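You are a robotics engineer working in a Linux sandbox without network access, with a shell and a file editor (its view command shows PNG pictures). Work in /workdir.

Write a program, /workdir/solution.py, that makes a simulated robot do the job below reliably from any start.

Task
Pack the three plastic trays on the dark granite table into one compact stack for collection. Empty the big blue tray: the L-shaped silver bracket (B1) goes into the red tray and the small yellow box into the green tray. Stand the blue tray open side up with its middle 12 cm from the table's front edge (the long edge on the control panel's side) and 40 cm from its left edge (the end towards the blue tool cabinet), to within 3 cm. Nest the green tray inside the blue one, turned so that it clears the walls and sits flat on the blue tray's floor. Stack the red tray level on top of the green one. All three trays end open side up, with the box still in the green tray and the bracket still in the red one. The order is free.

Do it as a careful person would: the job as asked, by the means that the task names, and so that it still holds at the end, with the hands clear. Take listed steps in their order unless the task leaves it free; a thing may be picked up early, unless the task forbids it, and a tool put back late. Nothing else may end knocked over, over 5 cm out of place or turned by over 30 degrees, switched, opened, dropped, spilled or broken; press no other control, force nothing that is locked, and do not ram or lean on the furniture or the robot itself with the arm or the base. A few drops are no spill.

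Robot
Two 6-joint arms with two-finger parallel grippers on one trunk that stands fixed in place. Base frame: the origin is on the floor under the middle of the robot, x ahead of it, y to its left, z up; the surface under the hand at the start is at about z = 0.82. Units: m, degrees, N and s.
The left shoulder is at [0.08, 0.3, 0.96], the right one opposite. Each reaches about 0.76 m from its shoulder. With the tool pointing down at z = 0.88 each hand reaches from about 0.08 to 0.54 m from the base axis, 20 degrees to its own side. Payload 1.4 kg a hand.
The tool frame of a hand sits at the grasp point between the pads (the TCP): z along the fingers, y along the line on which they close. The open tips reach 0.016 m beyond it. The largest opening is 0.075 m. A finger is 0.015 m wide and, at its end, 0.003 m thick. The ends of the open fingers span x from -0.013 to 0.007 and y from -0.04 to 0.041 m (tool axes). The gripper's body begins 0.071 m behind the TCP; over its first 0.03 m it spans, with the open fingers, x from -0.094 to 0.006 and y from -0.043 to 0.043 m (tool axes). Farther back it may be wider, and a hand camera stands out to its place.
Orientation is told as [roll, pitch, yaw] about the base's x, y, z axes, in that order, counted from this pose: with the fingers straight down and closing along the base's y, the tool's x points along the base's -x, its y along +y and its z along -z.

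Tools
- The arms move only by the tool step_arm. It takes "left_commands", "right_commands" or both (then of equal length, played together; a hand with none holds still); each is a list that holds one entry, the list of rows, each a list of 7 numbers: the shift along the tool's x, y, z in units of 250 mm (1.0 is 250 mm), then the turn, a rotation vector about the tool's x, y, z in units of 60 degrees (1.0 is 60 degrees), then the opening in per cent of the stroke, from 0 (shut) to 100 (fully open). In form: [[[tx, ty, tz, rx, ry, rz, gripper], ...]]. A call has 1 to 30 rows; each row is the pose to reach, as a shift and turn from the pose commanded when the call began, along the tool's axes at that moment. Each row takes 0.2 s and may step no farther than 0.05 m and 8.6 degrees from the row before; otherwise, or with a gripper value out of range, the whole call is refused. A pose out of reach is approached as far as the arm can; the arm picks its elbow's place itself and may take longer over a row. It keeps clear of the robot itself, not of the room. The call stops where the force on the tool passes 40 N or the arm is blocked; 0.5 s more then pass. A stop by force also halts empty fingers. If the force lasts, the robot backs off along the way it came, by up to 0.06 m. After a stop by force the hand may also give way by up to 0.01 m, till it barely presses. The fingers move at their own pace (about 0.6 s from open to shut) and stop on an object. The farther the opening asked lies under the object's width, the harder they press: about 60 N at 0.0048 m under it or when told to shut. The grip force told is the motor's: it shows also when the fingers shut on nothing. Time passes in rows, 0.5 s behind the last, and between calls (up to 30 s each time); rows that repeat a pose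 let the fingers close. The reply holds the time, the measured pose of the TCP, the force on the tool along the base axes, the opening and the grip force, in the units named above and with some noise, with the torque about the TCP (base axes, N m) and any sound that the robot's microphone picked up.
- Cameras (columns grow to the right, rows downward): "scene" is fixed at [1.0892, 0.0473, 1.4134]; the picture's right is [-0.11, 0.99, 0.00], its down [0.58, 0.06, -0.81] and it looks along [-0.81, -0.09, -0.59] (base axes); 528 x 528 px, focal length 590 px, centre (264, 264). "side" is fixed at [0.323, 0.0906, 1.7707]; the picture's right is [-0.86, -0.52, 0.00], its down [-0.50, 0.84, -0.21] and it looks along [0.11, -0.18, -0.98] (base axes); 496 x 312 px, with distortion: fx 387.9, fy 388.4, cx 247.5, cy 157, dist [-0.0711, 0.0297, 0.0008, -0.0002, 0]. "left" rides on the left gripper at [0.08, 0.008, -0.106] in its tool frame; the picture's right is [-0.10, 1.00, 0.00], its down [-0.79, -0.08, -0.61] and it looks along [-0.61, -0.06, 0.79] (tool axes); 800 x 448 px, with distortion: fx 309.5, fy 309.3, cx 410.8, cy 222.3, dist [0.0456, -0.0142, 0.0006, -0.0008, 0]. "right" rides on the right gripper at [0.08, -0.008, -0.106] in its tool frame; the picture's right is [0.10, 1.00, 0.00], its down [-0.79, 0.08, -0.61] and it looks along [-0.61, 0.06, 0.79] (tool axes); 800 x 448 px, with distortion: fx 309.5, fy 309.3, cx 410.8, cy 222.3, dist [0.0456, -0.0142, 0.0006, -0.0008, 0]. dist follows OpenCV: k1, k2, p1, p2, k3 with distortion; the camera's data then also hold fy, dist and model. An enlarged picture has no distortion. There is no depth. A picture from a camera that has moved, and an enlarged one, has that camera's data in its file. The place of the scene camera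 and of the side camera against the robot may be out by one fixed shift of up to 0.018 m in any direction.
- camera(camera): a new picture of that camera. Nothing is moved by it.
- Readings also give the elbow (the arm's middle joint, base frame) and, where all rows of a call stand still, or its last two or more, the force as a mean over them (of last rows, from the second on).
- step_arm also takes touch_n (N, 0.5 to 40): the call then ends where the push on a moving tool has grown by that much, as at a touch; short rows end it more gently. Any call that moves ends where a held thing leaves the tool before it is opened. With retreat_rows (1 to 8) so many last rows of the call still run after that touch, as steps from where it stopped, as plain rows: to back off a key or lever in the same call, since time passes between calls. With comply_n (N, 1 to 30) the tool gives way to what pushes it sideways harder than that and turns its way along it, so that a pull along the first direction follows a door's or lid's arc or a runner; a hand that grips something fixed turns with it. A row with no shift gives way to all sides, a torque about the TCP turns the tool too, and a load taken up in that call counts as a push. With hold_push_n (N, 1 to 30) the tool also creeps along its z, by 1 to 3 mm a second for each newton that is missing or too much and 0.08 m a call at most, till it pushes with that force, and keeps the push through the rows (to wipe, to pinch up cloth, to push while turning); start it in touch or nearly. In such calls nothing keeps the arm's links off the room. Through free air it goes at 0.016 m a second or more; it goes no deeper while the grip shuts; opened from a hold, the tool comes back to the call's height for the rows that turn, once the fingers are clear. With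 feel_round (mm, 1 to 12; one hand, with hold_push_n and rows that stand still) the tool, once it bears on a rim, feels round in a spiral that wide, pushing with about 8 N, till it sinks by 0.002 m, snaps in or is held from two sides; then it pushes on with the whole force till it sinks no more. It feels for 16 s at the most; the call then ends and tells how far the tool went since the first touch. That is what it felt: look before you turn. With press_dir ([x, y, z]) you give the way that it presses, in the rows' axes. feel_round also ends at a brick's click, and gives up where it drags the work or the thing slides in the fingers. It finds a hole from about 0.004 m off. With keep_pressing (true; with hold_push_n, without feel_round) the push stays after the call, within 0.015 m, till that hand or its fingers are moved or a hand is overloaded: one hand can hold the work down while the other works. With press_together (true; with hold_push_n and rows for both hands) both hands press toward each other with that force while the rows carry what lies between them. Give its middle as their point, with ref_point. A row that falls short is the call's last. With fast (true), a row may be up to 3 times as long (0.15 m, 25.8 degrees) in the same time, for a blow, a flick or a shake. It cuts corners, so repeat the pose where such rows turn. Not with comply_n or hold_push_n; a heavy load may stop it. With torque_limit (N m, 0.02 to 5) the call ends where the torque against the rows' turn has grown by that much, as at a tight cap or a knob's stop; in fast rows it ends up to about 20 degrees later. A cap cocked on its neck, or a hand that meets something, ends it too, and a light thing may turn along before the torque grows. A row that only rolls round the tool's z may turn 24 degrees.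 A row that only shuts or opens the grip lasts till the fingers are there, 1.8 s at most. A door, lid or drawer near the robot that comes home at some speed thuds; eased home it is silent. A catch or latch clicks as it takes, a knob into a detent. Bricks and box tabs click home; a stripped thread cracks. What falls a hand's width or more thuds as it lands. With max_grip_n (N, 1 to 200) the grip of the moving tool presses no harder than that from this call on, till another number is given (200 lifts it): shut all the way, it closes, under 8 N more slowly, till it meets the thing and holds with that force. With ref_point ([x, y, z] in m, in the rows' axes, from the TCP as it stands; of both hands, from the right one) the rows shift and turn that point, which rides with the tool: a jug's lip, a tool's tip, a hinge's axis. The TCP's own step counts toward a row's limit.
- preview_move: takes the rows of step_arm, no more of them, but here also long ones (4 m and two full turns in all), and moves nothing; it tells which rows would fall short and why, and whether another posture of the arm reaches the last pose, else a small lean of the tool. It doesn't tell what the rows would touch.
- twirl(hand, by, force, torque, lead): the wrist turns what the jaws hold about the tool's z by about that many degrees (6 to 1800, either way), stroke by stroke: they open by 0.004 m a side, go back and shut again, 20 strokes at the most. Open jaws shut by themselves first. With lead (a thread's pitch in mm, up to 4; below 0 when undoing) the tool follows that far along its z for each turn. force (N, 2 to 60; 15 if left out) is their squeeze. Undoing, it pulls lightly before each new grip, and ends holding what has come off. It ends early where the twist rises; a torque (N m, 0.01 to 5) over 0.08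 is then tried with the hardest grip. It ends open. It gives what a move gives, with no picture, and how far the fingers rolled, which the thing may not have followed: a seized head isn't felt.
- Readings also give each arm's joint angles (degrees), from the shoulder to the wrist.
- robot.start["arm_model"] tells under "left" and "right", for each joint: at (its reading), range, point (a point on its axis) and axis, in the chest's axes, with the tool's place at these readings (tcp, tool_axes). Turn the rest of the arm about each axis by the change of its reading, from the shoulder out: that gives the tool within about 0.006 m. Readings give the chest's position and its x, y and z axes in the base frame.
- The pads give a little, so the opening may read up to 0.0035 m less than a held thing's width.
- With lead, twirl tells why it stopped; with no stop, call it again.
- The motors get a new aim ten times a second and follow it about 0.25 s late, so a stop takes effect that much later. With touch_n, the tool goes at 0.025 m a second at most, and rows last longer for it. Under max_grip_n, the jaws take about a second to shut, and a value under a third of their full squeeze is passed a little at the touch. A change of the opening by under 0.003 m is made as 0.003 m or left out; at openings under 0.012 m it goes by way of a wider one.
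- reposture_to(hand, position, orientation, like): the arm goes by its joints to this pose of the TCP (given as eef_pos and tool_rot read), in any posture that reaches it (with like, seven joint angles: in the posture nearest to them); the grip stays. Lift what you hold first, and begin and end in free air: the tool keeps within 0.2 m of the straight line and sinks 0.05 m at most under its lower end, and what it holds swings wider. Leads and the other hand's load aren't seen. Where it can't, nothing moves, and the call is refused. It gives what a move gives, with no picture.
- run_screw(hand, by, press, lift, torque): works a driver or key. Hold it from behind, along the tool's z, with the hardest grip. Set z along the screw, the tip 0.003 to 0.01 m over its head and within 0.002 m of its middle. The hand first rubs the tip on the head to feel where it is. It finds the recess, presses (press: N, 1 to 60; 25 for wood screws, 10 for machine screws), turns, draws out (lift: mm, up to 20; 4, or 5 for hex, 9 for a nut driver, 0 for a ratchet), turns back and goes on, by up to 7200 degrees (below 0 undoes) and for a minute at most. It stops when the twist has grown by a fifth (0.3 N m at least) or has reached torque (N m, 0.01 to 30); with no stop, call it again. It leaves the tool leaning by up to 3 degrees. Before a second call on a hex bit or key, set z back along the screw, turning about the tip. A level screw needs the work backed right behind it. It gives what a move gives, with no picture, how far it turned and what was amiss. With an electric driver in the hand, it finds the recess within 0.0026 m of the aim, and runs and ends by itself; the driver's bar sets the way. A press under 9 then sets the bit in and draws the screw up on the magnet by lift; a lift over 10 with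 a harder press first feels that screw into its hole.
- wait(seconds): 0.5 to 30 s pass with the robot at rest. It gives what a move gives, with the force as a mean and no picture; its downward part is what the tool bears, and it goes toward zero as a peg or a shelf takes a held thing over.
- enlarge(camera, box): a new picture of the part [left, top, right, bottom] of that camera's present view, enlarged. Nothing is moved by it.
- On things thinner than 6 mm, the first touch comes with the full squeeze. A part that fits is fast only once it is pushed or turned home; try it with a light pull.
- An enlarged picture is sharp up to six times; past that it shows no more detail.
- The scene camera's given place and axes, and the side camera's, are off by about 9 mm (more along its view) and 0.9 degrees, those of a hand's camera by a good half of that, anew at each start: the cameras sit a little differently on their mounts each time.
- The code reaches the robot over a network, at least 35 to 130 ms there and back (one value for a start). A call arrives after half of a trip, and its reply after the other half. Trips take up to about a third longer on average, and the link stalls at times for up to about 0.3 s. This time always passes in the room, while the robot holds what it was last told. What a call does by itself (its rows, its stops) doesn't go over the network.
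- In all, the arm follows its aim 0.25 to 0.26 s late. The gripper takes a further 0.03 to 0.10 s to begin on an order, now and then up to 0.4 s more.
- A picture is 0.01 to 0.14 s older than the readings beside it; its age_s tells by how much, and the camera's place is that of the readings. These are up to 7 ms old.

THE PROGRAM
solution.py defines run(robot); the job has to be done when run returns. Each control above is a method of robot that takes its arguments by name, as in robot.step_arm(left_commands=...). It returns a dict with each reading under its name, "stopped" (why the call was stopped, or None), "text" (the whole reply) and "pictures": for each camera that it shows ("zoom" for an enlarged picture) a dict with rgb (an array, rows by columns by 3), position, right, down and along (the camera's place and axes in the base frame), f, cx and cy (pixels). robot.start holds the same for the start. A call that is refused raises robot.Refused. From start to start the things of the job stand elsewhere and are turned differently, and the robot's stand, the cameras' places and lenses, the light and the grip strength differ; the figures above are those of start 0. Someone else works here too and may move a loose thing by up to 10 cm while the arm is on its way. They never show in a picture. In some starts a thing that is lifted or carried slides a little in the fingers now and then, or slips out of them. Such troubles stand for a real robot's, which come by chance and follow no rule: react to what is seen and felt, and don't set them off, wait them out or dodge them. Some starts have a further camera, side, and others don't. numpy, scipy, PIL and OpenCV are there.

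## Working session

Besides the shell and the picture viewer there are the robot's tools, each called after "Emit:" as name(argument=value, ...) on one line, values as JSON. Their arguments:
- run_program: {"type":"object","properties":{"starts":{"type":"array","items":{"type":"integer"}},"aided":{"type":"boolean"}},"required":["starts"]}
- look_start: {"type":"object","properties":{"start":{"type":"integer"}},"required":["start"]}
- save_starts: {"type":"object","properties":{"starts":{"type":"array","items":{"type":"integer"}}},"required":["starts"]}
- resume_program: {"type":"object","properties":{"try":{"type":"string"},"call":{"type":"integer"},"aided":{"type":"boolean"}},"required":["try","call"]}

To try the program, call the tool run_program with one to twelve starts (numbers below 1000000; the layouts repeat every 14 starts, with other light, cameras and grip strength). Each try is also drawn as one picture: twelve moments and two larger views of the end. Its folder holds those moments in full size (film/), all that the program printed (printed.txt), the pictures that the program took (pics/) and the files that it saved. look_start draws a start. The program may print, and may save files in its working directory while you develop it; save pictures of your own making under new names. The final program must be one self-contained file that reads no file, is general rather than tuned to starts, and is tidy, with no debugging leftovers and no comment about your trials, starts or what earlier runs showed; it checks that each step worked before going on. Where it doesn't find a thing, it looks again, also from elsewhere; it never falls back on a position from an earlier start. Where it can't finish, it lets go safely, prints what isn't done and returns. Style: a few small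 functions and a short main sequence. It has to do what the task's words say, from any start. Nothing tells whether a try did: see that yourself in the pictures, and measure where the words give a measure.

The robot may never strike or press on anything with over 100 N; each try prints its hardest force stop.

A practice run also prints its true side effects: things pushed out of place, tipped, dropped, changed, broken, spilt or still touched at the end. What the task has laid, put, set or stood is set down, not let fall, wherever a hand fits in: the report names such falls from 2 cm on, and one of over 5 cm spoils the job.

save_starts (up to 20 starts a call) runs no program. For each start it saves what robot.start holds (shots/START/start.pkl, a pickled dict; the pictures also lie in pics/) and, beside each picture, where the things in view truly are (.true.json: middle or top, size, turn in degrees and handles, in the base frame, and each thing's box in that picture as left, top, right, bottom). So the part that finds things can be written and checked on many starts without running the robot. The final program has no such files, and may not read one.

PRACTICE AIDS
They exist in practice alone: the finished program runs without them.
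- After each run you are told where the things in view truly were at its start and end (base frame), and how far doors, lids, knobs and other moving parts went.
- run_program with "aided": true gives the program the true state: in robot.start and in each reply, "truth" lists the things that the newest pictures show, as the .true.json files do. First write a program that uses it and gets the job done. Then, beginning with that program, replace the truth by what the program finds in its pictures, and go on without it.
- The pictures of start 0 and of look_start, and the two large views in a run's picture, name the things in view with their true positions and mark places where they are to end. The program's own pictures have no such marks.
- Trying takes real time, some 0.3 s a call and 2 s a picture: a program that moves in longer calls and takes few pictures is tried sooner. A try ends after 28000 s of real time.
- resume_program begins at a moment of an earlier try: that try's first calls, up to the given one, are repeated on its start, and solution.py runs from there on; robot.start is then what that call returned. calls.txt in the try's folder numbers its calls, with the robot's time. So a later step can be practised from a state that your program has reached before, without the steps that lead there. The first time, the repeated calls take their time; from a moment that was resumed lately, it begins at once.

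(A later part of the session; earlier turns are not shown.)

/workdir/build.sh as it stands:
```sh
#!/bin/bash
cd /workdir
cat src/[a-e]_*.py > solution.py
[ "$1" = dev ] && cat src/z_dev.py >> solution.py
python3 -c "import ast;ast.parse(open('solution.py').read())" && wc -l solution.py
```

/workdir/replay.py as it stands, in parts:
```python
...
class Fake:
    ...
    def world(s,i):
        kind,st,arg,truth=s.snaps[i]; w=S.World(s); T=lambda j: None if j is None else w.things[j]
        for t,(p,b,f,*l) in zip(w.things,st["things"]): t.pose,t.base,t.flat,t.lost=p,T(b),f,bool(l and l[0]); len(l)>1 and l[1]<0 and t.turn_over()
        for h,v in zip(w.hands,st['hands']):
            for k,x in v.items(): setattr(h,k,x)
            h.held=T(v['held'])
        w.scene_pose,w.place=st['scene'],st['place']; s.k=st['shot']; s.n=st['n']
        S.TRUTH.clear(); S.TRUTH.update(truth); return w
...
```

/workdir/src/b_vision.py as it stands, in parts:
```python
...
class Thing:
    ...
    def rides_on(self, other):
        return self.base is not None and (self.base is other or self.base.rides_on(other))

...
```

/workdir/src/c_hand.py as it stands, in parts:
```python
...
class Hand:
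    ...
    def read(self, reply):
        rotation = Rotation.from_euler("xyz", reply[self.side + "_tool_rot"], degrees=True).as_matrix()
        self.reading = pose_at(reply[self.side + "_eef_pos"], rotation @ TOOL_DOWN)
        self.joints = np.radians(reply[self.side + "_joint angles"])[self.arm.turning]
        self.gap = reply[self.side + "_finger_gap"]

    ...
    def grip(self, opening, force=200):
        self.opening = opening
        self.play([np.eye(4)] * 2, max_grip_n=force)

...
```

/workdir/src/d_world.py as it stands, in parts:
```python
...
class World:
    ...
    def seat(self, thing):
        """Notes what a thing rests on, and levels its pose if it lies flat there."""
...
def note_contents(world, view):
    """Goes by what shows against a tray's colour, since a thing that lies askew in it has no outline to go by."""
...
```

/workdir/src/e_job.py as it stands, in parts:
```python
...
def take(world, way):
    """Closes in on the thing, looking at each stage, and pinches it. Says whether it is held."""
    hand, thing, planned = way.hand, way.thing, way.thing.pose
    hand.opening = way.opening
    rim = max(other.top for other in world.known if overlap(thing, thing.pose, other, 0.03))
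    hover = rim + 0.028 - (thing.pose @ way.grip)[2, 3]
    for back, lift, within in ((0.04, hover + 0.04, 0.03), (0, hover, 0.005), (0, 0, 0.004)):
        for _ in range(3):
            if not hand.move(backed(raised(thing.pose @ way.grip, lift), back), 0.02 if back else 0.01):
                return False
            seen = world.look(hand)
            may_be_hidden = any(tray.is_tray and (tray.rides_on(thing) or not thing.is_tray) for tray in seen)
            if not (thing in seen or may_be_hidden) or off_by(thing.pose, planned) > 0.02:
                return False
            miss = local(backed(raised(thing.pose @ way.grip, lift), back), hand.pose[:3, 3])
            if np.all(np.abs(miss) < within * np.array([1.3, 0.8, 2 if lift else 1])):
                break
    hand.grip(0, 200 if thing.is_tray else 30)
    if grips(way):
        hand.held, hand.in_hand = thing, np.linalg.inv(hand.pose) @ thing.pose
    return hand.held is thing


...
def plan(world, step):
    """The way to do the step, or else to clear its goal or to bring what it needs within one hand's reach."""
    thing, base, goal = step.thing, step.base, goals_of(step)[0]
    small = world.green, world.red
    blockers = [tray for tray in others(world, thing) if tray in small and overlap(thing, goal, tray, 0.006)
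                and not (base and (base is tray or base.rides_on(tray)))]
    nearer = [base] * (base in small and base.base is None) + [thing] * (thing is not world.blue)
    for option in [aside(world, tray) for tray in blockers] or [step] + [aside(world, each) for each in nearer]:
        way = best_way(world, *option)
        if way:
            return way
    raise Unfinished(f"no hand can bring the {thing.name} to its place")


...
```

```bash
cd /workdir && cat src/d_world.py; cat x_back.py
```

```text
# ---------------------------------------------------------------- what is where

WORKPLACE = level_pose([0.5, 0, TABLE_Z])


class World:
    """The five things, the blue tray's place and the cameras that keep track of them."""

    def __init__(self, robot):
        self.robot = robot
        self.hands = Hand(robot, "left"), Hand(robot, "right")
        self.blue = make_tray("blue", 0.19, 0.135, 0.028)
        self.green = make_tray("green", 0.125, 0.11, 0.035)
        self.red = make_tray("red", 0.125, 0.11, 0.035)
        self.box, self.bracket = make_box(), make_bracket()
        self.things = self.blue, self.green, self.red, self.box, self.bracket
        self.loads = (self.bracket, self.red), (self.box, self.green)
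        self.place = None
        self.scene_pose = camera_pose(robot.start["pictures"]["scene"])

    @property
    def known(self):
        return [thing for thing in self.things if thing.pose is not None]

    @property
    def trays(self):
        return [thing for thing in self.known if thing.is_tray]

    @property
    def missing(self):
        return [thing for thing in self.things if thing.lost]

    def shift(self, thing, pose):
        """Moves a thing and what rides on it."""
        for rider in self.known:
            if rider.rides_on(thing):
                rider.pose = pose @ np.linalg.inv(thing.pose) @ rider.pose
        thing.pose = pose

    def support(self, thing, pose):
        """The tray that would bear the thing at this pose (None for the table), and the height it gives."""
        options = [(None, TABLE_Z)]
        for tray in self.trays:
            over = np.all(np.abs(local(tray.pose, pose[:3, 3])[:2]) < tray.size[:2] / 2)
            z = tray.pose[2, 3] + (FLOOR if thing.size[0] < tray.size[0] else tray.size[2])
            if over and tray is not thing and not tray.rides_on(thing) and z < pose[2, 3] + 0.015:
                options.append((tray, z))
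        return max(options, key=lambda option: option[1])

    def seat(self, thing):
        """Notes what a thing rests on, and levels its pose if it lies flat there."""
        thing.base, z = self.support(thing, thing.pose)
        if thing.is_tray:
            thing.flat = tilt_of(thing.pose) < 4 * DEG and abs(thing.pose[2, 3] - z) < 0.007
        else:
            thing.flat = not any(straddles(thing, tray) and tray.pose[2, 3] - 0.015 < z < tray.top
                                 for tray in self.trays)
        if thing.flat:
            self.shift(thing, level_pose([*thing.pose[:2, 3], z], yaw_of(thing.pose)))

    def buried(self, thing):
        """Whether the thing is in a tray and under another, so that too little of it shows to search for it."""
        return thing.base is not None and any(tray.base in (thing, thing.base) and tray is not thing
                                              for tray in self.trays)

    def nearer_hand(self, pose):
        return self.hands[int(pose[1, 3] < 0)]

    def in_sight(self, view, thing):
        return thing.pose is None or len(outline(view, thing, self.trays)[0]) > 40

    @property
    def loose(self):
        """The things that no hand carries."""
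        held = [hand.held for hand in self.hands if hand.held]
        return [thing for thing in self.things if not any(thing is load or thing.rides_on(load) for load in held)]

    def search(self, view, thing, radius):
        """The thing's pose where the picture shows it within radius of where it was, or None."""
        near = thing.pose
        if near is None:
            near = WORKPLACE if thing.is_tray else raised(self.blue.pose, FLOOR)
            radius = 0.55 if thing.is_tray else radius
        if thing is self.bracket:
            return find_bracket(view, thing, self.trays, near, radius)
        kept = follow(view, thing, self.trays, near, doubt(2, 0.5, 0.3, 2), CLOSE_FIT)
        if kept.score and (kept.share > 0.8 or not radius or not thing.lost):
            return kept.pose
        if not radius:
            moved = follow(view, thing, self.trays, near, doubt(8, 0.5, 0.3, 8))
            return moved.pose if moved.score and off_by(moved.pose, near) < 0.02 else None
        level = level_pose([*near[:2, 3], self.support(thing, near)[1]], yaw_of(near))
        lying = find_outline(view, thing, self.trays, level, radius, doubt(30, 1, 0.5, 30))
        matches = [kept._replace(score=1.3 * kept.score), lying._replace(score=1.15 * lying.score)]
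        if thing.is_tray and lying.share < 0.85:
            matches.append(find_outline(view, thing, self.trays, near, radius, doubt(30, 10, 10, 30)))
        best = max(matches, key=lambda match: match.score)
        return best.pose if best.score > 3 or (best.score and best is matches[0]) else None

    def locate(self, view, thing, radius):
        """Brings the thing's pose up to date from the picture. Says whether it was found."""
        for _ in range(2):
            pose = self.search(view, thing, radius)
            if pose is None and thing is self.box:
                thing.turn_over()
                pose = self.search(view, thing, radius)
                if pose is None:
                    thing.turn_over()
            if pose is None:
                return False
            self.shift(thing, pose)
            self.seat(thing)
            thing.lost = False
            if abs(thing.pose[2, 3] - pose[2, 3]) < 0.002:
                break
        return True

    def scan(self, view, things=None):
        """Searches a picture for the things, by default all that are loose. Returns those found."""
        return [thing for thing in (self.loose if things is None else things)
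                if (thing.is_tray or self.blue.pose is not None) and not self.buried(thing)
                and self.in_sight(view, thing) and self.locate(view, thing, 0.16)]

    def stands(self, view, tray):
        """Whether the picture shows the tray about where it is thought to be."""
        match = follow(view, tray, self.trays, tray.pose, doubt(8, 4, 2, 3) if tray.flat else doubt(8, 8, 8, 8))
        return match.score > 0 and off_by(match.pose, tray.pose) < (0.016 if tray in self.loose else 0.035)

    def find_hand(self, hand, view):
        """The hand's rough pose, by the standing tray that its picture shows best."""
        trays, masked = [tray for tray in self.trays if tray in self.loose], copy.copy(view)
        masked.open = view.open.copy()
        if hand.held:
            masked.cover(transform(hand.pose @ hand.in_hand, hand.held.skin))
        matches = [follow(masked, tray, trays, hand.pose, doubt(5, 5, 2.5, 2.5), body=masked)
                   for tray in trays if tray.flat and self.in_sight(masked, tray)]
        matches = [match for match in matches if np.linalg.norm(difference(match.pose, hand.reading)[:3]) < 0.03]
        return max(matches + [Match(4, 0, hand.pose)], key=lambda match: match.score).pose

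    def look(self, hand, around=None):
        """Refines the hand's pose and those of the things by its picture. Returns the things seen.

        With a pose around, the scene camera's picture of that part counts too.
        """
        view, held = hand.view(), hand.held
        expected = nudged(hand.reading, 0.7 * hand.error + 0.3 * hand.usual_error)
        view.pose = self.find_hand(hand, view)
        if held:
            self.shift(held, view.pose @ hand.in_hand)
            if held.is_tray:
                self.shift(held, follow(view, held, self.trays, held.pose, doubt(5, 5, 5, 3)).pose)
        views = [view] if around is None else [view, self.scene_view(around)]
        before = {tray: tray.pose for tray in self.trays
                  if any(self.in_sight(each, tray) and self.stands(each, tray) for each in views)}
        priors = {tray: (tray.pose, doubt(1, 0.3, 0.1, 0.5) if tray.flat else doubt(5, 5, 4, 4)) for tray in before}
        priors[view] = expected, doubt(4, 4, 2, 2)
        fit(list(itertools.product(views, before)), priors, self.trays, WIDE_FIT[2:])
        hand.error = difference(view.pose, hand.reading)
        fitted = {tray: tray.pose for tray in self.trays if tray in before}
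        for tray in fitted:
            tray.pose = before[tray]
        for tray, pose in fitted.items():
            self.shift(tray, pose)
            if tray in self.loose:
                self.seat(tray)
        if held in fitted:
            hand.in_hand = np.linalg.inv(hand.pose) @ held.pose
        elif held:
            self.shift(held, hand.pose @ hand.in_hand)
        items = [thing for thing in self.loose if not thing.is_tray and thing.pose is not None]
        return list(fitted) + [item for item in items if self.in_sight(view, item) and self.locate(view, item, 0)]

    def scene_view(self, around=None):
        """The scene camera's picture, enlarged round a pose if one is given and in the picture."""
        box = np.zeros((2, 2), int)
        if around is not None:
            whole = View(self.robot.start["pictures"]["scene"], self.scene_pose)
            corners = whole.pixels(around[:3, 3] + at_height(grid(0.16, 0.16), 0)).reshape(-1, 2)
            box = np.clip([corners.min(0), corners.max(0)], 0, whole.open.shape[::-1]).astype(int)
        if np.diff(box, axis=0).min() > 30:
            picture = self.robot.enlarge(camera="scene", box=box.ravel().tolist())["pictures"]["zoom"]
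        else:
            picture = self.robot.camera(camera="scene")["pictures"]["scene"]
        view = View(picture, self.scene_pose)
        for hand in self.hands:
            hand.cover(view, BODY)
        return view


def rise_clear(world, hand):
    """Draws the hand straight up till it is over everything."""
    clear = max([thing.top for thing in world.known] + [TABLE_Z + 0.035]) + 0.04
    for _ in range(3):
        if hand.pose[2, 3] < clear - 0.012:
            hand.move(with_height(hand.pose, clear), 0.01)
    if hand.pose[2, 3] < clear - 0.035:
        raise Unfinished(f"the {hand.side} hand cannot rise")


def park(world, hand):
    rise_clear(world, hand)
    hand.opening = STROKE
    if np.linalg.norm(difference(hand.home, hand.pose)[:3]) > 0.03:
        hand.settle(hand.home, 0.03, 0.02)


def first_view(world, hand):
    """Parks the hand, and learns from its fingers in two pictures where its camera really sits."""
    first = hand.view(world.robot.start["pictures"][hand.side])
    park(world, hand)
    view = hand.view()
    hand.mount = view.mount = true_mount([first, view], hand.gap)
    return view


def line_up(world, scene, views):
    """Finds the trays, and fits the poses of the scene camera and of the hands to them."""
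    for view, tray in itertools.product([scene] + views, world.things[:3]):
        if tray.pose is None:
            match = find_outline(view, tray, world.trays, WORKPLACE, 0.55, doubt(30, 25, 3, 30))
            tray.pose = match.pose if match.score > 4 else None
    priors = {tray: (level_pose([*tray.pose[:2, 3], TABLE_Z], yaw_of(tray.pose)), doubt(50, 0.5, 0.2, 5))
              for tray in world.trays}
    priors.update({view: (view.pose, doubt(3, 3, 4, 4)) for view in views})
    priors[scene] = scene.pose, doubt(15, 20, 1.5, 1.5)
    fit([(scene, tray) for tray in world.trays], priors, world.trays, WIDE_FIT)
    fit(list(itertools.product([scene] + views, world.trays)), priors, world.trays, (60, 60) + WIDE_FIT + CLOSE_FIT)
    for hand, view in zip(world.hands, views):
        hand.error = hand.usual_error = difference(view.pose, hand.reading)
    world.scene_pose = scene.pose


def agreed_edge(world, views, start, span, turns):
    """The table's edge that lies beyond the trays along the x axis of start, where two views agree on it; or None."""
    start = start @ pose_at([max(local(start, tray.pose[:3, 3])[0] for tray in world.trays), 0, 0])
    edges = [table_edge(view, world.trays, start, span, np.arange(-turns, turns + 0.1, 0.25) * DEG) for view in views]
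    edges = [edge for edge in edges if edge is not None]
    group = max(([other for other in edges if apart(other, edge) < 0.012] for edge in edges), key=len, default=[])
    if len(group) > 1:
        return nudged(group[0], np.mean([difference(edge, group[0]) for edge in group], 0)) @ pose_at([BEVEL, 0, 0])


def find_place(world, views):
    """The blue tray's place, from the table's front edge and its left edge. The left hand looks till both are sure."""
    hand, middle = world.hands[0], level_pose([*world.blue.pose[:2, 3], TABLE_Z], np.pi)
    for x, y, yaw in ((0.38, 0.27, -10), (0.42, 0.20, 15), (0.34, 0.22, -50), (0.44, 0.30, -25)):
        hand.move(tool_pose([x, y, 1.02], yaw * DEG, 10 * DEG))
        if world.look(hand):
            views.append(hand.last_view)
        front = agreed_edge(world, views, middle, (-0.4, 0.4), 8)
        if front is not None:
            facing = front @ level_pose([-FROM_FRONT, 0, 0], -np.pi / 2)
            left = agreed_edge(world, views, facing, (-0.3, 0.1), 2)
            if left is not None:
                park(world, hand)
                return facing @ pose_at([local(facing, left[:3, 3])[0] - FROM_LEFT, 0, 0])
    raise Unfinished("the table's edges were not found")


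def look_round(world, pose):
    """Pictures of the place at this pose, from three sides by the nearer hand and from the scene camera."""
    hand, views = world.nearer_hand(pose), []
    for yaw in hand.arm.bearing(pose)[0] + hand.sign * np.array([-45, 0, 45]) * DEG:
        if hand.move(backed(tool_pose([*pose[:2, 3], TABLE_Z + 0.14], yaw, 10 * DEG), 0.07)):
            world.look(hand)
            views.append(hand.last_view)
    park(world, hand)
    return views + [world.scene_view(pose)]


def note_contents(world, view):
    """Goes by what shows against a tray's colour, since a thing that lies askew in it has no outline to go by."""
    for item, tray in world.loads:
        if not tray.lost and not any(other.base is tray for other in world.known if other is not item):
            area = contents(view, tray, world.trays)
            if item.base is tray and area < LEAST_CONTENTS:
                item.lost = True
            elif item.lost and area > LEAST_CONTENTS:
                item.pose, item.base, item.flat, item.lost = raised(tray.pose, FLOOR), tray, True, False


def overview(world):
    """Brings all poses up to date, with the hands parked. What is missing is looked for again and from elsewhere."""
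    view = world.scene_view()
    world.scan(view)
    for thing in world.missing + [world.blue]:
        world.scan(world.scene_view(thing.pose))
    note_contents(world, view)
    places = [thing.pose for thing in world.missing if thing.pose is not None]
    for pose in places + [pose_at([0, y, 0]) @ WORKPLACE for y in (0.25, 0.01, -0.25)]:
        for view in look_round(world, pose) if world.missing else []:
            world.scan(view, world.missing)
    if world.missing:
        raise Unfinished(f"the {world.missing[0].name} was not found")


def survey(world):
    """Finds the things and the blue tray's place."""
    views = [first_view(world, hand) for hand in world.hands]
    scene = world.scene_view()
    line_up(world, scene, views)
    overview(world)
    world.place = find_place(world, [scene] + views)

BUDGET = 900
_carry2, _check2, _pack2 = carry, check, pack
STATE = {}
class Back(Exception): pass
def check(world, way):
    _check2(world, way)
    if STATE.get('on') and way.base is not None:
        if False:
            STATE['swung'] = True; h = way.hand
            p = h.pose
            h.grip(0, 1.0); h.play([np.eye(4)] * 3); h.grip(0, 30); log('INJECT swivel', way.thing.name, 'gap %.1f' % (1000 * h.gap))
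        if apart(way.thing.pose, way.base.pose) < 0.05: raise Back
def carry(world, way):
    if way.thing in DONE or way.base is None or way.thing.is_tray: return _carry2(world, way)
    DONE.add(way.thing); STATE.update(on=True, swung=False)
    try: return _carry2(world, way)
    except Back: log('INJECT back', way.thing.name); return False
    finally: STATE['on'] = False
_steps = steps_left
def steps_left(world):
    s = _steps(world)
    if len(s) == 1 and 'p1' not in DONE:
        DONE.add('p1'); world.place = nudged(world.place, np.r_[0.03, RNG.choice([-.05, .05]), 0, 0, 0, .2]); log('INJECT place 1'); COUNT.clear(); return _steps(world)
    if not s and 'p2' not in DONE:
        DONE.add('p2'); world.place = nudged(world.place, np.r_[-0.03, RNG.choice([-.05, .05]), 0, 0, 0, -.2]); log('INJECT place 2'); COUNT.clear(); return _steps(world)
    return s
```

```bash
cd /workdir && cp -r src src_bak7 && cat ed.py && python3 - <<'E'
import re
def sub(f,a,b):
    s=open(f).read(); assert s.count(a)==1,(f,a,s.count(a)); open(f,'w').write(s.replace(a,b))
sub('src/e_job.py',"""                break
    hand.grip(0, 200 if thing.is_tray else 30)
""","""                break
    if abs(miss[2]) > 0.012:
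        return False
    hand.grip(0, 200 if thing.is_tray else 30)
""")
sub('src/e_job.py',"""                and not (base and (base is tray or base.rides_on(tray)))]
""","""                and not (base and (base is tray or base.rides_on(tray)))]
    blockers += [tray for tray in small if tray.base in small and tray.rides_on(thing)]
""")
sub('src/d_world.py',"""    note_contents(world, view)
    places =""","""    for tray in filter(world.buried, world.trays):
        world.seat(tray)
    note_contents(world, view)
    places =""")
E
cat src/c_hand.py; cat src/z_dev.py | head -120
```

```text
import glob
def where(a):
    hits=[f for f in sorted(glob.glob('/workdir/src/*.py')) for _ in range(open(f).read().count(a))]
    assert len(hits)==1,(hits,a); return hits[0]
def sub(a,b):
    f=where(a); s=open(f).read(); open(f,'w').write(s.replace(a,b))
def between(a,b,new):
    f=where(a); s=open(f).read(); i=s.index(a); j=s.index(b,i) if b else len(s); open(f,'w').write(s[:i]+new+s[j:])
# ---------------------------------------------------------------- the hands

def heading(tool):
    """The tool's yaw: zero with the fingers closing along the base's y."""
    return np.arctan2(-tool[0, 1], tool[1, 1])


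def tool_pose(position, yaw, pitch):
    """Fingers down, turned by yaw and leaning forward by pitch."""
    return pose_at(position, turn([0, 0, yaw]) @ turn([0, -pitch, 0]) @ TOOL_DOWN)


def backed(tool, distance):
    """The tool drawn back on the level, so that its camera sees what is under the fingers."""
    return shifted(tool, heading(tool), -distance)


def between(start, end, share, pivot):
    """A tool pose on the way: the pivot (tool frame) goes straight and the wrist never turns the long way."""
    yaws = heading(start), heading(end)
    leans = [turn([0, 0, -yaw]) @ pose[:3, :3] for yaw, pose in zip(yaws, (start, end))]
    lean = turn(share * Rotation.from_matrix(leans[1] @ leans[0].T).as_rotvec()) @ leans[0]
    rotation = turn([0, 0, yaws[0] + share * (yaws[1] - yaws[0])]) @ lean
    middle = (1 - share) * transform(start, pivot) + share * transform(end, pivot)
    return pose_at(middle - rotation @ pivot, rotation)


def split(start, end):
    """The fewest poses that lead from start to end in steps that one row may take."""
    step = difference(end, start)
    count = int(max(np.linalg.norm(step[:3]) / 0.045, np.linalg.norm(step[3:]) / (7.5 * DEG))) + 1
    return [nudged(start, step * (i + 1) / count) for i in range(count)]


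class Arm:
    """The kinematics of one arm, from the robot's own model."""

    def __init__(self, model, chest):
        turning = self.turning = np.any(model["axis"], axis=1)
        self.rest = np.radians(model["at"])[turning]
        self.limits = (np.radians(model["range"])[turning] + [4 * DEG, -4 * DEG]).T
        self.limits[0, 2] = LEAST_ELBOW
        self.axes, self.points = np.array(model["axis"])[turning], np.array(model["point"])[turning] + chest
        self.tool = pose_at(np.add(model["tcp"], chest), np.transpose(model["tool_axes"]))

    def forward(self, joints):
        """The tool's pose and its Jacobian."""
        link, axes, points = np.eye(4), [], []
        for axis, point, angle in zip(self.axes, self.points, joints - self.rest):
            axes.append(link[:3, :3] @ axis)
            points.append(transform(link, point))
            rotation = turn(axis * angle)
            link = link @ pose_at(point - rotation @ point, rotation)
        tool = link @ self.tool
        return tool, np.c_[np.cross(axes, tool[:3, 3] - points), axes].T

    def solve(self, pose, joints):
        """The joint angles near the given ones that bring the tool nearest to the pose, and what is left over."""
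        weights, best = np.array([1, 1, 1, 0.2, 0.2, 0.2]), (joints, np.inf)
        limits = np.minimum(self.limits[0], joints), np.maximum(self.limits[1], joints)
        while best[1] > 0.0001:
            tool, jacobian = self.forward(joints)
            gap, jacobian = weights * difference(pose, tool), weights[:, None] * jacobian
            if np.linalg.norm(gap) > 0.97 * best[1]:
                break
            best, free = (joints, np.linalg.norm(gap)), np.ones(6, bool)
            for _ in range(2):
                step = (jacobian * free).T @ np.linalg.solve(jacobian * free @ jacobian.T + 2e-4 * np.eye(6), gap)
                free = np.clip(joints + step, *limits) != joints
            joints = np.clip(joints + step / max(1, 2 * np.abs(step).max()), *limits)
        return best

    def bearing(self, pose):
        """The direction of the pose from the shoulder, and its level distance."""
        x, y, _ = pose[:3, 3] - self.points[0]
        return np.arctan2(y, x), np.hypot(x, y)

    def reaches(self, pose, spare):
        """Whether the tool gets to the pose, and spare farther out from the shoulder."""
        yaw, _ = self.bearing(pose)
        ahead = np.cos(heading(pose) - yaw) > np.cos(125 * DEG)
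        return ahead and self.solve(shifted(pose, yaw, spare), self.rest)[1] < 0.001


class Hand:
    """One hand. Its true pose is its reading nudged by error, which each of its pictures renews."""

    def __init__(self, robot, side):
        self.robot, self.side, self.sign = robot, side, 1 if side == "left" else -1
        self.arm = Arm(robot.start["arm_model"][side], robot.start["chest position"])
        self.error = self.usual_error = np.zeros(6)
        self.lead = np.zeros(6)
        self.opening, self.held, self.in_hand, self.last_view = STROKE, None, None, None
        self.read(robot.start)
        self.mount = self.told_mount = np.linalg.inv(self.reading) @ camera_pose(robot.start["pictures"][side])
        self.home = tool_pose([0.36, self.sign * 0.37, 1.03], -self.sign * 35 * DEG, 15 * DEG)

    def read(self, reply):
        rotation = Rotation.from_euler("xyz", reply[self.side + "_tool_rot"], degrees=True).as_matrix()
        self.reading = pose_at(reply[self.side + "_eef_pos"], rotation @ TOOL_DOWN)
        self.joints = np.radians(reply[self.side + "_joint angles"])[self.arm.turning]
        self.gap = reply[self.side + "_finger_gap"]

    @property
    def pose(self):
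        return nudged(self.reading, self.error)

    def reaches(self, pose, spare=0.0):
        return self.arm.reaches(nudged(pose, -self.error), spare)

    def play(self, poses, **options):
        """Runs rows given as poses in the frame of the commanded pose. Says whether they ran to their end."""
        percent = float(np.clip(100 * self.opening / STROKE, 0, 100))
        steps = [difference(pose, np.eye(4)) / np.repeat([0.25, 60 * DEG], 3) for pose in poses]
        reply = self.robot.step_arm(**{self.side + "_commands": [[[*step.tolist(), percent] for step in steps]]},
                                    **options)
        self.read(reply)
        if reply["stopped"]:
            self.lead = np.zeros(6)
        return not reply["stopped"]

    def move(self, target, stride=0.02):
        """Eases to the target at about stride a row. Says whether it went unhindered.

        Each joint is told to go a little farther the way it turns, to make up for its friction.
        """
        start = self.pose
        pivot = self.in_hand[:3, 3] if self.held else np.zeros(3)
        way = [between(start, target, share, pivot) for share in np.linspace(0, 1, 9)]
        lengths = np.array([difference(b, a) for a, b in zip(way, way[1:])]).reshape(8, 2, 3)
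        count = int(8 * (np.linalg.norm(lengths, axis=2) / [stride, min(4, 300 * stride) * DEG]).max()) + 2
        shares = np.linspace(0, 1, count + 1)[1:]
        joints = self.arm.solve(self.reading, self.joints)[0]
        commands = [self.arm.forward(joints + self.lead)[0]]
        for share in np.r_[shares ** 2 * (3 - 2 * shares), 1]:
            last, joints = joints, self.arm.solve(nudged(between(start, target, share, pivot), -self.error), joints)[0]
            self.lead = np.clip(self.lead + 6 * (joints - last), -JOINT_SLACK, JOINT_SLACK)
            commands += split(commands[-1], self.arm.forward(joints + self.lead)[0])
        return all(self.play(np.linalg.inv(commands[first]) @ commands[first + 1:first + 31])
                   for first in range(0, len(commands) - 1, 30))

    def settle(self, target, within, stride=0.012):
        """Moves to the target and makes up for what the soft joints leave over."""
        for _ in range(3):
            if not self.move(target, stride):
                return False
            if np.linalg.norm(difference(target, self.pose)[:3]) < within:
                break
        return True

    def grip(self, opening, force=200):
        self.opening = opening
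        self.play([np.eye(4)] * 2, max_grip_n=force)

    def view(self, picture=None):
        """The hand camera's picture, with the parts that the gripper hides marked."""
        picture = picture or self.robot.camera(camera=self.side)["pictures"][self.side]
        self.reading = camera_pose(picture) @ np.linalg.inv(self.told_mount)
        view = View(picture, self.pose, self.mount)
        self.cover(view, PALM)
        self.last_view = view
        return view

    def cover(self, view, body):
        """Marks what the fingers and the gripper's body hide in the view."""
        tips, roots = np.vstack([FINGER_INNER[:4], FINGER_OUTER[:3]]), np.vstack([FINGER_INNER[2:], FINGER_OUTER[2:]])
        for part in both_fingers(tips, self.gap) + both_fingers(np.vstack([roots, FINGER_ROOT]), self.gap) + [body]:
            view.cover(transform(self.pose, part))

    def parts(self, widest, narrowest):
        """Points on the camera and on the fingers as they go from one opening to the other, in the tool frame."""
        depths = np.linspace(-0.045, 0.016, 21)
        far, thick = (np.interp(depths, line[::-1, 2], line[::-1, axis])
                      for line, axis in ((FINGER_INNER, 0), (FINGER_OUTER, 1)))
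        finger = np.array([(x, y, z) for z, end, t in zip(depths, far, thick)
                           for x in np.arange(0.007, end - 0.002, -0.004) for y in (0, t)])
        camera = self.mount[:3, 3] + 0.018 * np.array(list(itertools.product((-1, 0, 1), repeat=3)))
        openings = np.linspace(widest, narrowest, int((widest - narrowest) / 0.005) + 1)
        return np.vstack([side for opening in openings for side in both_fingers(finger, opening)] + [camera])




# ---- development logging
import pickle, time, traceback
NAMES = ('incoming tray', 'pass tray', 'reject tray', 'stylus box', 'angle bracket')
BUDGET = 450
LOGF, PICS, TRUTH, SHOTS, SNAPS = [None], [], {}, [], []
def state(w):
    ix = lambda t: None if t is None else w.things.index(t)
    return dict(things=[(t.pose, ix(t.base), t.flat, t.lost, t.face) for t in w.things], scene=w.scene_pose, place=w.place, n=w.robot.n, shot=len(SHOTS),
                hands=[dict({k: getattr(h, k) for k in ('error', 'usual_error', 'reading', 'gap', 'in_hand', 'mount')}, held=ix(h.held)) for h in w.hands])
def log(*a): print(*a, file=LOGF[0], flush=True)
def f3(v, k=1000): return '(' + ','.join('%.0f' % (x * k) for x in v) + ')'
def describe(world, seen):
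    out = []
    for th, n in zip(world.things, NAMES):
        if th.pose is None: out.append(th.name[:3] + ' NONE'); continue
        p = transform(th.pose, np.array([.007, .006 * th.face, 0]) if th is world.bracket else np.zeros(3)); per = 360 if th is world.bracket else 180
        s = '%s%s%s %s %.0f t%.0f' % (th.name[:3], '*' if th in seen else '', '' if th.flat else '!', f3(p - [0, 0, .82]), yaw_of(th.pose) / DEG, tilt_of(th.pose) / DEG)
        if n in TRUTH:
            t = TRUTH[n]; c = p + th.pose[:3, 2] * th.size[2] / 2
            s += ' e%s%.0f T%.0f' % (f3(c - t['centre']), (yaw_of(th.pose) / DEG - t['yaw'] + per / 2) % per - per / 2, t.get('tilt', 0))
        out.append(s)
    return ' | '.join(out)
def overlay(world, v):
    im = np.clip(v.image * (0.6 + 0.4 * v.open[..., None]), 0, 255).astype(np.uint8).copy()
    for t in world.known:
        if t is not world.bracket:
            P, n, g = edges(v, t, world.trays, 4)
        else:
            P = transform(t.pose, at_height(along(BRACKET_CONTOUR * [1, t.face], .004, True), .015)); g = np.zeros(len(P))
        for u, x in zip(v.pixels(P), g): cv2.circle(im, tuple(np.clip(u * 16, -1e5, 1e5).round().astype(int)), 16, (255, 255, 0) if abs(x) < 1.5 else (255, 0, 255), -1, cv2.LINE_AA, 4)
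    return im[:, :, ::-1]
class Spy:
    def __init__(s, robot): s.r = robot; s.start = robot.start; s.Refused = robot.Refused; s.n = 0
    def __getattr__(s, name):
        def call(**k):
            s.n += 1
            if s.n > BUDGET: raise RuntimeError('call budget')
            r = getattr(s.r, name)(**k)
            for cam, p in (r.get('pictures') or {}).items(): SHOTS.append((cam, {a: b for a, b in p.items() if a != 'rgb'}))
            if 'truth' in r and name != 'step_arm': TRUTH.update({t['name']: t for t in r['truth']})
            if name == 'step_arm':
                side = 'left' if 'left_commands' in k else 'right'; rows = k[side + '_commands'][0]
                extra = [l for l in r['text'].split('\n') if l and not l.startswith(('time', 'left', 'right', 'chest'))]
                log('   #%d %s rows %d len %.0f g%.0f -> %s rot %s F %s gap %.1f t %.0f' % (s.n, side, len(rows), 250 * np.linalg.norm(rows[-1][:3]), rows[-1][6], f3(r[side + '_eef_pos']), f3(r[side + '_tool_rot'], 1), f3(r[side + '_ft_force'], 1), r[side + '_finger_gap'] * 1000, r['time']), r['stopped'] or '', extra or '')
            return r
        return call
_scan, _run, _best, _look, _place, _move = World.scan, run, best_way, World.look, find_place, Hand.move
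def note(self, view, seen, t):
    name = 'v%03d_%d.jpg' % (self.robot.n, len(PICS)); PICS.append(name); cv2.imwrite(name, overlay(self, view))
    log('SEE', name, '%.1fs' % t, describe(self, seen))
def scan(self, view, things=None):
    s = state(self); t = time.process_time(); seen = _scan(self, view, things); note(self, view, seen, time.process_time() - t)
    SNAPS.append(('scan', s, None, dict(TRUTH)))
    return seen
def look(self, hand, around=None):
    s = state(self); t = time.process_time(); seen = _look(self, hand, around); note(self, hand.last_view, seen, time.process_time() - t)
    SNAPS.append(('look', s, (hand.side, around), dict(TRUTH)))
    log('  hand', hand.side, 'err', f3(hand.error[:3]), f3(hand.error[3:], 1 / DEG), ('held seen %s in hand %s' % (hand.held in seen, f3(local(hand.held.pose, transform(hand.pose, PAD))))) if hand.held else '')
    return seen
def move(self, target, stride=0.02):
    ok = _move(self, target, stride); log('  miss', f3(difference(self.pose, target)[:3])); return ok
_play, _carry, _take = Hand.play, carry, take
INJECT, RNG, DONE, FUSE = '', np.random.default_rng(), set(), [None]
def carry(world, way):
    if 'slip' in INJECT and way.thing not in DONE and RNG.random() < (0.75 if way.thing.is_tray else 0.25):
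        DONE.add(way.thing); FUSE[0] = int(RNG.integers(4, 40))
    if 'shift' in INJECT and way.base and ('b', way.thing) not in DONE and way.base.base is None and way.base is not world.blue and RNG.random() < 0.6:
        DONE.add(('b', way.thing)); fake(world, way.base)
    try: return _carry(world, way)
    finally: FUSE[0] = None
def fake(world, t):
    a = RNG.uniform(0, 6.28); r = RNG.uniform(.02, .09); log('INJECT shift', t.name, '%.0f' % (1000 * r))
    world.shift(t, nudged(t.pose, np.r_[r * np.cos(a), r * np.sin(a), 0, 0, 0, RNG.uniform(-.4, .4)]))
def take(world, way):
    if 'shift' in INJECT and way.thing.is_tray and ('t', way.thing) not in DONE and RNG.random() < 0.6:
        DONE.add(('t', way.thing)); fake(world, way.thing)
    return _take(world, way)
def play(self, poses, **o):
    if FUSE[0] is None or not self.held: return _play(self, poses, **o)
    k = FUSE[0]; FUSE[0] -= len(poses)
    if FUSE[0] >= 0: return _play(self, poses, **o)
    FUSE[0] = None; log('INJECT slip', self.held.name, 'row', k, 'of', len(poses))
    poses = (list(poses) + [poses[-1]] * 3)[:30]
    rows = [[*(difference(p, np.eye(4)) / np.repeat([0.25, 60 * DEG], 3)).tolist(), min(100, 100 * (self.gap + .008) / STROKE) if k <= i < k + 3 else 0] for i, p in enumerate(poses[:k + 3])]
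    self.read(self.robot.step_arm(**{self.side + '_commands': [rows]})); self.grip(0, 30); return False
Hand.play = play
_mt = move_thing
COUNT = collections.Counter()
def move_thing(world, way):
    COUNT[way.thing] += 1
    if COUNT[way.thing] > 4: raise RuntimeError('repeats')
    _mt(world, way)
def best_way(world, thing, base, spots):
    t = time.process_time(); w = _best(world, thing, base, spots); t = time.process_time() - t
    if w: log('PLAN', thing.name, '->', base and base.name, w.hand.side, 'grip', f3(w.grip[:3, 3]), 'pitch %.0f' % (np.arccos(-w.grip[2, 2]) / DEG), 'heading %.0f -> %.0f' % (heading(thing.pose @ w.grip) / DEG, heading(goal_of(w) @ w.grip) / DEG), 'cost %.1f %.1fs' % (w.cost, t))
    else: log('PLAN', thing.name, 'none')
    return w
def find_place(world, scene):
    p = _place(world, scene); t = TRUTH.get('granite table')
    log('PLACE', f3(p[:3, 3]), '%.1f' % (yaw_of(p) / DEG), t and f3(p[:2, 3] - t['centre'][:2] - [-.49, .43]))
    return p
World.scan, World.look, Hand.move = scan, look, move
def run(robot):
    LOGF[0] = open('dev.txt', 'w'); PICS.clear(); TRUTH.clear(); SHOTS.clear(); SNAPS.clear(); COUNT.clear(); DONE.clear()
    TRUTH.update({t['name']: t for t in robot.start.get('truth', [])})
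    for c in ('left', 'right', 'scene'):
        if c not in robot.start['pictures']: robot.start['pictures'][c] = robot.camera(camera=c)['pictures'][c]
    try: _run(Spy(robot))
    except Exception:
        log(traceback.format_exc()); print(traceback.format_exc()[-100:])
    start = dict(robot.start, pictures={c: {a: b for a, b in p.items() if a != 'rgb'} for c, p in robot.start['pictures'].items()})
    pickle.dump((start, SHOTS, SNAPS), open('snaps.pkl', 'wb'))
```

```bash
cd /workdir && ./build.sh dev && cat x_back.py >> solution.py && python3 -c "import ast;ast.parse(open('solution.py').read())" && wc -l solution.py
```

```text
1503 solution.py
1530 solution.py
```

Emit:
run_program(starts=[9,23,3,11], aided=true)

```text
start 9: the program ran to its end; ended at 450 s after 329 calls; force stops 0; side effects: none; picture: runs/036_start9/film.png
truly, at the start (base frame, m): angle bracket middle [0.604, 0.083, 0.831], turned -90.0 degrees; reject tray middle [0.518, 0.272, 0.837], turned -157.0 degrees; stylus box middle [0.601, -0.007, 0.832], turned 0.0 degrees; pass tray middle [0.46, -0.193, 0.837], turned 14.0 degrees; incoming tray middle [0.571, 0.055, 0.834], turned -90.0 degrees; granite table middle [0.95, -0.43, 0.755], turned -90.0 degrees; program dial middle [0.64, -0.294, 0.852], turned to 0.0 degrees (shut 0.0, open 150.0); speed dial middle [0.64, -0.228, 0.852], turned to 75.0 degrees (shut 0.0, open 150.0); minus y key middle [0.646, -0.378, 0.847], slid to -0.0 (shut 0.0, open 0.003); minus x key middle [0.676, -0.348, 0.847], slid to -0.0 (shut 0.0, open 0.003); plus x key middle [0.676, -0.408, 0.847], slid to -0.0 (shut 0.0, open 0.003); down key middle [0.654, -0.454, 0.847], slid to -0.0 (shut 0.0, open 0.003); back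 light switch middle [0.706, -0.29, 0.846], turned to -11.0 degrees (shut -11.0, open 11.0); dome light switch middle [0.706, -0.255, 0.846], turned to -11.0 degrees (shut -11.0, open 11.0); plus y key middle [0.706, -0.378, 0.847], slid to -0.0 (shut 0.0, open 0.003); ring light switch middle [0.706, -0.22, 0.846], turned to 11.0 degrees (shut -11.0, open 11.0)
truly, at the end (base frame, m): angle bracket middle [0.479, 0.002, 0.87], turned -46.0 degrees; reject tray middle [0.465, 0.004, 0.876], turned 179.0 degrees; stylus box middle [0.464, 0.007, 0.836], turned 89.0 degrees; pass tray middle [0.463, 0.006, 0.841], turned 89.0 degrees; incoming tray middle [0.463, 0.005, 0.834], turned -91.0 degrees; granite table middle [0.95, -0.43, 0.755], turned -90.0 degrees; program dial middle [0.64, -0.294, 0.852], turned to 0.0 degrees (shut 0.0, open 150.0); minus y key middle [0.646, -0.378, 0.847], slid to -0.0 (shut 0.0, open 0.003); speed dial middle [0.64, -0.228, 0.852], turned to 75.0 degrees (shut 0.0, open 150.0); down key middle [0.654, -0.454, 0.847], slid to -0.0 (shut 0.0, open 0.003); minus x key middle [0.676, -0.348, 0.847], slid to -0.0 (shut 0.0, open 0.003); plus x key middle [0.676, -0.408, 0.847], slid to -0.0 (shut 0.0, open 0.003); park key middle [0.654, -0.5, 0.847], slid to -0.0 (shut 0.0, open 0.003); run key middle [0.654, -0.54, 0.847], slid to -0.0 (shut 0.0, open 0.003); plus y key middle [0.706, -0.378, 0.847], slid to -0.0 (shut 0.0, open 0.003); back light switch middle [0.706, -0.29, 0.846], turned to -11.0 degrees (shut -11.0, open 11.0)
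truly, parts that move: program dial turns from 0 (shut) to 150 (open) degrees: 0 at the start, 0 to 0 on the way, 0 at the end; speed dial turns from 0 (shut) to 150 (open) degrees: 75 at the start, 75 to 75 on the way, 75 at the end; minus y key slides from 0 (shut) to 3 (open) mm: -0 at the start, -0 to -0 on the way, -0 at the end; minus x key slides from 0 (shut) to 3 (open) mm: -0 at the start, -0 to -0 on the way, -0 at the end; plus x key slides from 0 (shut) to 3 (open) mm: -0 at the start, -0 to -0 on the way, -0 at the end; down key slides from 0 (shut) to 3 (open) mm: -0 at the start, -0 to -0 on the way, -0 at the end; back light switch turns from -11 (shut) to 11 (open) degrees: -11 at the start, -11 to -11 on the way, -11 at the end; dome light switch turns from -11 (shut) to 11 (open) degrees: -11 at the start, -11 to -11 on the way, -11 at the end
The bracket slipped out of the fingers.
The trays are stacked, with the box in the green one and the bracket in the red one.

start 23: the program ran to its end; ended at 392 s after 281 calls; force stops 0; side effects: none; picture: runs/036_start23/film.png
truly, at the start (base frame, m): angle bracket middle [0.604, 0.083, 0.831], turned -90.0 degrees; reject tray middle [0.518, 0.272, 0.837], turned -157.0 degrees; stylus box middle [0.601, -0.007, 0.832], turned 0.0 degrees; pass tray middle [0.46, -0.193, 0.837], turned 14.0 degrees; incoming tray middle [0.571, 0.055, 0.834], turned -90.0 degrees; granite table middle [0.95, -0.43, 0.755], turned -90.0 degrees; program dial middle [0.64, -0.294, 0.852], turned to 0.0 degrees (shut 0.0, open 150.0); speed dial middle [0.64, -0.228, 0.852], turned to 75.0 degrees (shut 0.0, open 150.0); minus y key middle [0.646, -0.378, 0.847], slid to -0.0 (shut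 0.0, open 0.003); minus x key middle [0.676, -0.348, 0.847], slid to -0.0 (shut 0.0, open 0.003); plus x key middle [0.676, -0.408, 0.847], slid to -0.0 (shut 0.0, open 0.003); down key middle [0.654, -0.454, 0.847], slid to -0.0 (shut 0.0, open 0.003); back light switch middle [0.706, -0.29, 0.846], turned to -11.0 degrees (shut -11.0, open 11.0); dome light switch middle [0.706, -0.255, 0.846], turned to -11.0 degrees (shut -11.0, open 11.0); plus y key middle [0.706, -0.378, 0.847], slid to -0.0 (shut 0.0, open 0.003); ring light switch middle [0.706, -0.22, 0.846], turned to 11.0 degrees (shut -11.0, open 11.0)
truly, at the end (base frame, m): angle bracket middle [0.481, -0.003, 0.87], turned -47.0 degrees; reject tray middle [0.47, -0.002, 0.876], turned -180.0 degrees; stylus box middle [0.47, 0.001, 0.836], turned 91.0 degrees; pass tray middle [0.469, 0.001, 0.841], turned 91.0 degrees; incoming tray middle [0.468, -0.001, 0.834], turned -89.0 degrees; granite table middle [0.95, -0.43, 0.755], turned -90.0 degrees; program dial middle [0.64, -0.294, 0.852], turned to 0.0 degrees (shut 0.0, open 150.0); minus y key middle [0.646, -0.378, 0.847], slid to -0.0 (shut 0.0, open 0.003); speed dial middle [0.64, -0.228, 0.852], turned to 75.0 degrees (shut 0.0, open 150.0); down key middle [0.654, -0.454, 0.847], slid to -0.0 (shut 0.0, open 0.003); minus x key middle [0.676, -0.348, 0.847], slid to -0.0 (shut 0.0, open 0.003); plus x key middle [0.676, -0.408, 0.847], slid to -0.0 (shut 0.0, open 0.003); park key middle [0.654, -0.5, 0.847], slid to -0.0 (shut 0.0, open 0.003); run key middle [0.654, -0.54, 0.847], slid to -0.0 (shut 0.0, open 0.003); plus y key middle [0.706, -0.378, 0.847], slid to -0.0 (shut 0.0, open 0.003); back light switch middle [0.706, -0.29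, 0.846], turned to -11.0 degrees (shut -11.0, open 11.0)
truly, parts that move: program dial turns from 0 (shut) to 150 (open) degrees: 0 at the start, 0 to 0 on the way, 0 at the end; speed dial turns from 0 (shut) to 150 (open) degrees: 75 at the start, 75 to 75 on the way, 75 at the end; minus y key slides from 0 (shut) to 3 (open) mm: -0 at the start, -0 to -0 on the way, -0 at the end; minus x key slides from 0 (shut) to 3 (open) mm: -0 at the start, -0 to -0 on the way, -0 at the end; plus x key slides from 0 (shut) to 3 (open) mm: -0 at the start, -0 to -0 on the way, -0 at the end; down key slides from 0 (shut) to 3 (open) mm: -0 at the start, -0 to -0 on the way, -0 at the end; back light switch turns from -11 (shut) to 11 (open) degrees: -11 at the start, -11 to -11 on the way, -11 at the end; dome light switch turns from -11 (shut) to 11 (open) degrees: -11 at the start, -11 to -11 on the way, -11 at the end
The trays are stacked, with the box in the green one and the bracket in the red one.

start 3: the program ran to its end; ended at 433 s after 313 calls; force stops 0; side effects: none; picture: runs/036_start3/film.png
truly, at the start (base frame, m): angle bracket middle [0.624, 0.011, 0.831], turned -90.0 degrees; reject tray middle [0.493, 0.28, 0.837], turned 39.0 degrees; stylus box middle [0.621, -0.079, 0.832], turned 0.0 degrees; pass tray middle [0.487, -0.226, 0.837], turned -33.0 degrees; incoming tray middle [0.591, -0.017, 0.834], turned -90.0 degrees; granite table middle [0.95, -0.43, 0.755], turned -90.0 degrees; program dial middle [0.64, -0.294, 0.852], turned to 0.0 degrees (shut 0.0, open 150.0); speed dial middle [0.64, -0.228, 0.852], turned to 75.0 degrees (shut 0.0, open 150.0); minus y key middle [0.646, -0.378, 0.847],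 slid to -0.0 (shut 0.0, open 0.003); minus x key middle [0.676, -0.348, 0.847], slid to -0.0 (shut 0.0, open 0.003); down key middle [0.654, -0.454, 0.847], slid to -0.0 (shut 0.0, open 0.003); plus x key middle [0.676, -0.408, 0.847], slid to -0.0 (shut 0.0, open 0.003); back light switch middle [0.706, -0.29, 0.846], turned to -11.0 degrees (shut -11.0, open 11.0); dome light switch middle [0.706, -0.255, 0.846], turned to -11.0 degrees (shut -11.0, open 11.0); plus y key middle [0.706, -0.378, 0.847], slid to -0.0 (shut 0.0, open 0.003); ring light switch middle [0.706, -0.22, 0.846], turned to 11.0 degrees (shut -11.0, open 11.0)
truly, at the end (base frame, m): angle bracket middle [0.482, 0.094, 0.87], turned -44.0 degrees; reject tray middle [0.471, 0.097, 0.876], turned 1.0 degrees; stylus box middle [0.47, 0.099, 0.836], turned -44.0 degrees; pass tray middle [0.469, 0.1, 0.841], turned -88.0 degrees; incoming tray middle [0.468, 0.099, 0.834], turned -88.0 degrees; granite table middle [0.95, -0.43, 0.755], turned -90.0 degrees; minus y key middle [0.646, -0.378, 0.847], slid to -0.0 (shut 0.0, open 0.003); program dial middle [0.64, -0.294, 0.852], turned to 0.0 degrees (shut 0.0, open 150.0); down key middle [0.654, -0.454, 0.847], slid to -0.0 (shut 0.0, open 0.003); speed dial middle [0.64, -0.228, 0.852], turned to 75.0 degrees (shut 0.0, open 150.0); plus x key middle [0.676, -0.408, 0.847], slid to -0.0 (shut 0.0, open 0.003); minus x key middle [0.676, -0.348, 0.847], slid to -0.0 (shut 0.0, open 0.003); park key middle [0.654, -0.5, 0.847], slid to -0.0 (shut 0.0, open 0.003); run key middle [0.654, -0.54, 0.847], slid to -0.0 (shut 0.0, open 0.003); plus y key middle [0.706, -0.378, 0.847], slid to -0.0 (shut 0.0, open 0.003); up key middle [0.701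, -0.454, 0.847], slid to -0.0 (shut 0.0, open 0.003)
truly, parts that move: program dial turns from 0 (shut) to 150 (open) degrees: 0 at the start, 0 to 0 on the way, 0 at the end; speed dial turns from 0 (shut) to 150 (open) degrees: 75 at the start, 75 to 75 on the way, 75 at the end; minus y key slides from 0 (shut) to 3 (open) mm: -0 at the start, -0 to -0 on the way, -0 at the end; minus x key slides from 0 (shut) to 3 (open) mm: -0 at the start, -0 to -0 on the way, -0 at the end; down key slides from 0 (shut) to 3 (open) mm: -0 at the start, -0 to -0 on the way, -0 at the end; plus x key slides from 0 (shut) to 3 (open) mm: -0 at the start, -0 to -0 on the way, -0 at the end; back light switch turns from -11 (shut) to 11 (open) degrees: -11 at the start, -11 to -11 on the way, -11 at the end; dome light switch turns from -11 (shut) to 11 (open) degrees: -11 at the start, -11 to -11 on the way, -11 at the end
The trays are stacked, with the box in the green one and the bracket in the red one.

start 11: the program ran to its end; ended at 396 s after 297 calls; force stops 0; side effects: none; picture: runs/036_start11/film.png
truly, at the start (base frame, m): angle bracket middle [0.61, -0.004, 0.831], turned -90.0 degrees; reject tray middle [0.556, 0.221, 0.837], turned 133.0 degrees; stylus box middle [0.607, -0.094, 0.832], turned 0.0 degrees; pass tray middle [0.478, -0.22, 0.837], turned -147.0 degrees; incoming tray middle [0.577, -0.032, 0.834], turned -90.0 degrees; granite table middle [0.95, -0.43, 0.755], turned -90.0 degrees; program dial middle [0.64, -0.294, 0.852], turned to 0.0 degrees (shut 0.0, open 150.0); speed dial middle [0.64, -0.228, 0.852], turned to 75.0 degrees (shut 0.0, open 150.0); minus y key middle [0.646, -0.378, 0.847],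 slid to -0.0 (shut 0.0, open 0.003); minus x key middle [0.676, -0.348, 0.847], slid to -0.0 (shut 0.0, open 0.003); plus x key middle [0.676, -0.408, 0.847], slid to -0.0 (shut 0.0, open 0.003); down key middle [0.654, -0.454, 0.847], slid to -0.0 (shut 0.0, open 0.003); back light switch middle [0.706, -0.29, 0.846], turned to -11.0 degrees (shut -11.0, open 11.0); dome light switch middle [0.706, -0.255, 0.846], turned to -11.0 degrees (shut -11.0, open 11.0); plus y key middle [0.706, -0.378, 0.847], slid to -0.0 (shut 0.0, open 0.003); ring light switch middle [0.706, -0.22, 0.846], turned to 11.0 degrees (shut -11.0, open 11.0)
truly, at the end (base frame, m): angle bracket middle [0.469, 0.016, 0.87], turned 43.0 degrees; reject tray middle [0.465, 0.004, 0.876], turned 180.0 degrees; stylus box middle [0.46, 0.003, 0.836], turned 89.0 degrees; pass tray middle [0.461, 0.005, 0.841], turned -90.0 degrees; incoming tray middle [0.46, 0.004, 0.834], turned -90.0 degrees; granite table middle [0.95, -0.43, 0.755], turned -90.0 degrees; minus y key middle [0.646, -0.378, 0.847], slid to -0.0 (shut 0.0, open 0.003); program dial middle [0.64, -0.294, 0.852], turned to 0.0 degrees (shut 0.0, open 150.0); down key middle [0.654, -0.454, 0.847], slid to -0.0 (shut 0.0, open 0.003); speed dial middle [0.64, -0.228, 0.852], turned to 75.0 degrees (shut 0.0, open 150.0); minus x key middle [0.676, -0.348, 0.847], slid to -0.0 (shut 0.0, open 0.003); plus x key middle [0.676, -0.408, 0.847], slid to -0.0 (shut 0.0, open 0.003); park key middle [0.654, -0.5, 0.847], slid to -0.0 (shut 0.0, open 0.003); run key middle [0.654, -0.54, 0.847], slid to -0.0 (shut 0.0, open 0.003); plus y key middle [0.706, -0.378, 0.847], slid to -0.0 (shut 0.0, open 0.003); up key middle [0.701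, -0.454, 0.847], slid to -0.0 (shut 0.0, open 0.003)
truly, parts that move: program dial turns from 0 (shut) to 150 (open) degrees: 0 at the start, 0 to 0 on the way, 0 at the end; speed dial turns from 0 (shut) to 150 (open) degrees: 75 at the start, 75 to 75 on the way, 75 at the end; minus y key slides from 0 (shut) to 3 (open) mm: -0 at the start, -0 to -0 on the way, -0 at the end; minus x key slides from 0 (shut) to 3 (open) mm: -0 at the start, -0 to -0 on the way, -0 at the end; plus x key slides from 0 (shut) to 3 (open) mm: -0 at the start, -0 to -0 on the way, -0 at the end; down key slides from 0 (shut) to 3 (open) mm: -0 at the start, -0 to -0 on the way, -0 at the end; back light switch turns from -11 (shut) to 11 (open) degrees: -11 at the start, -11 to -11 on the way, -11 at the end; dome light switch turns from -11 (shut) to 11 (open) degrees: -11 at the start, -11 to -11 on the way, -11 at the end
The trays are stacked, with the box in the green one and the bracket in the red one.
```

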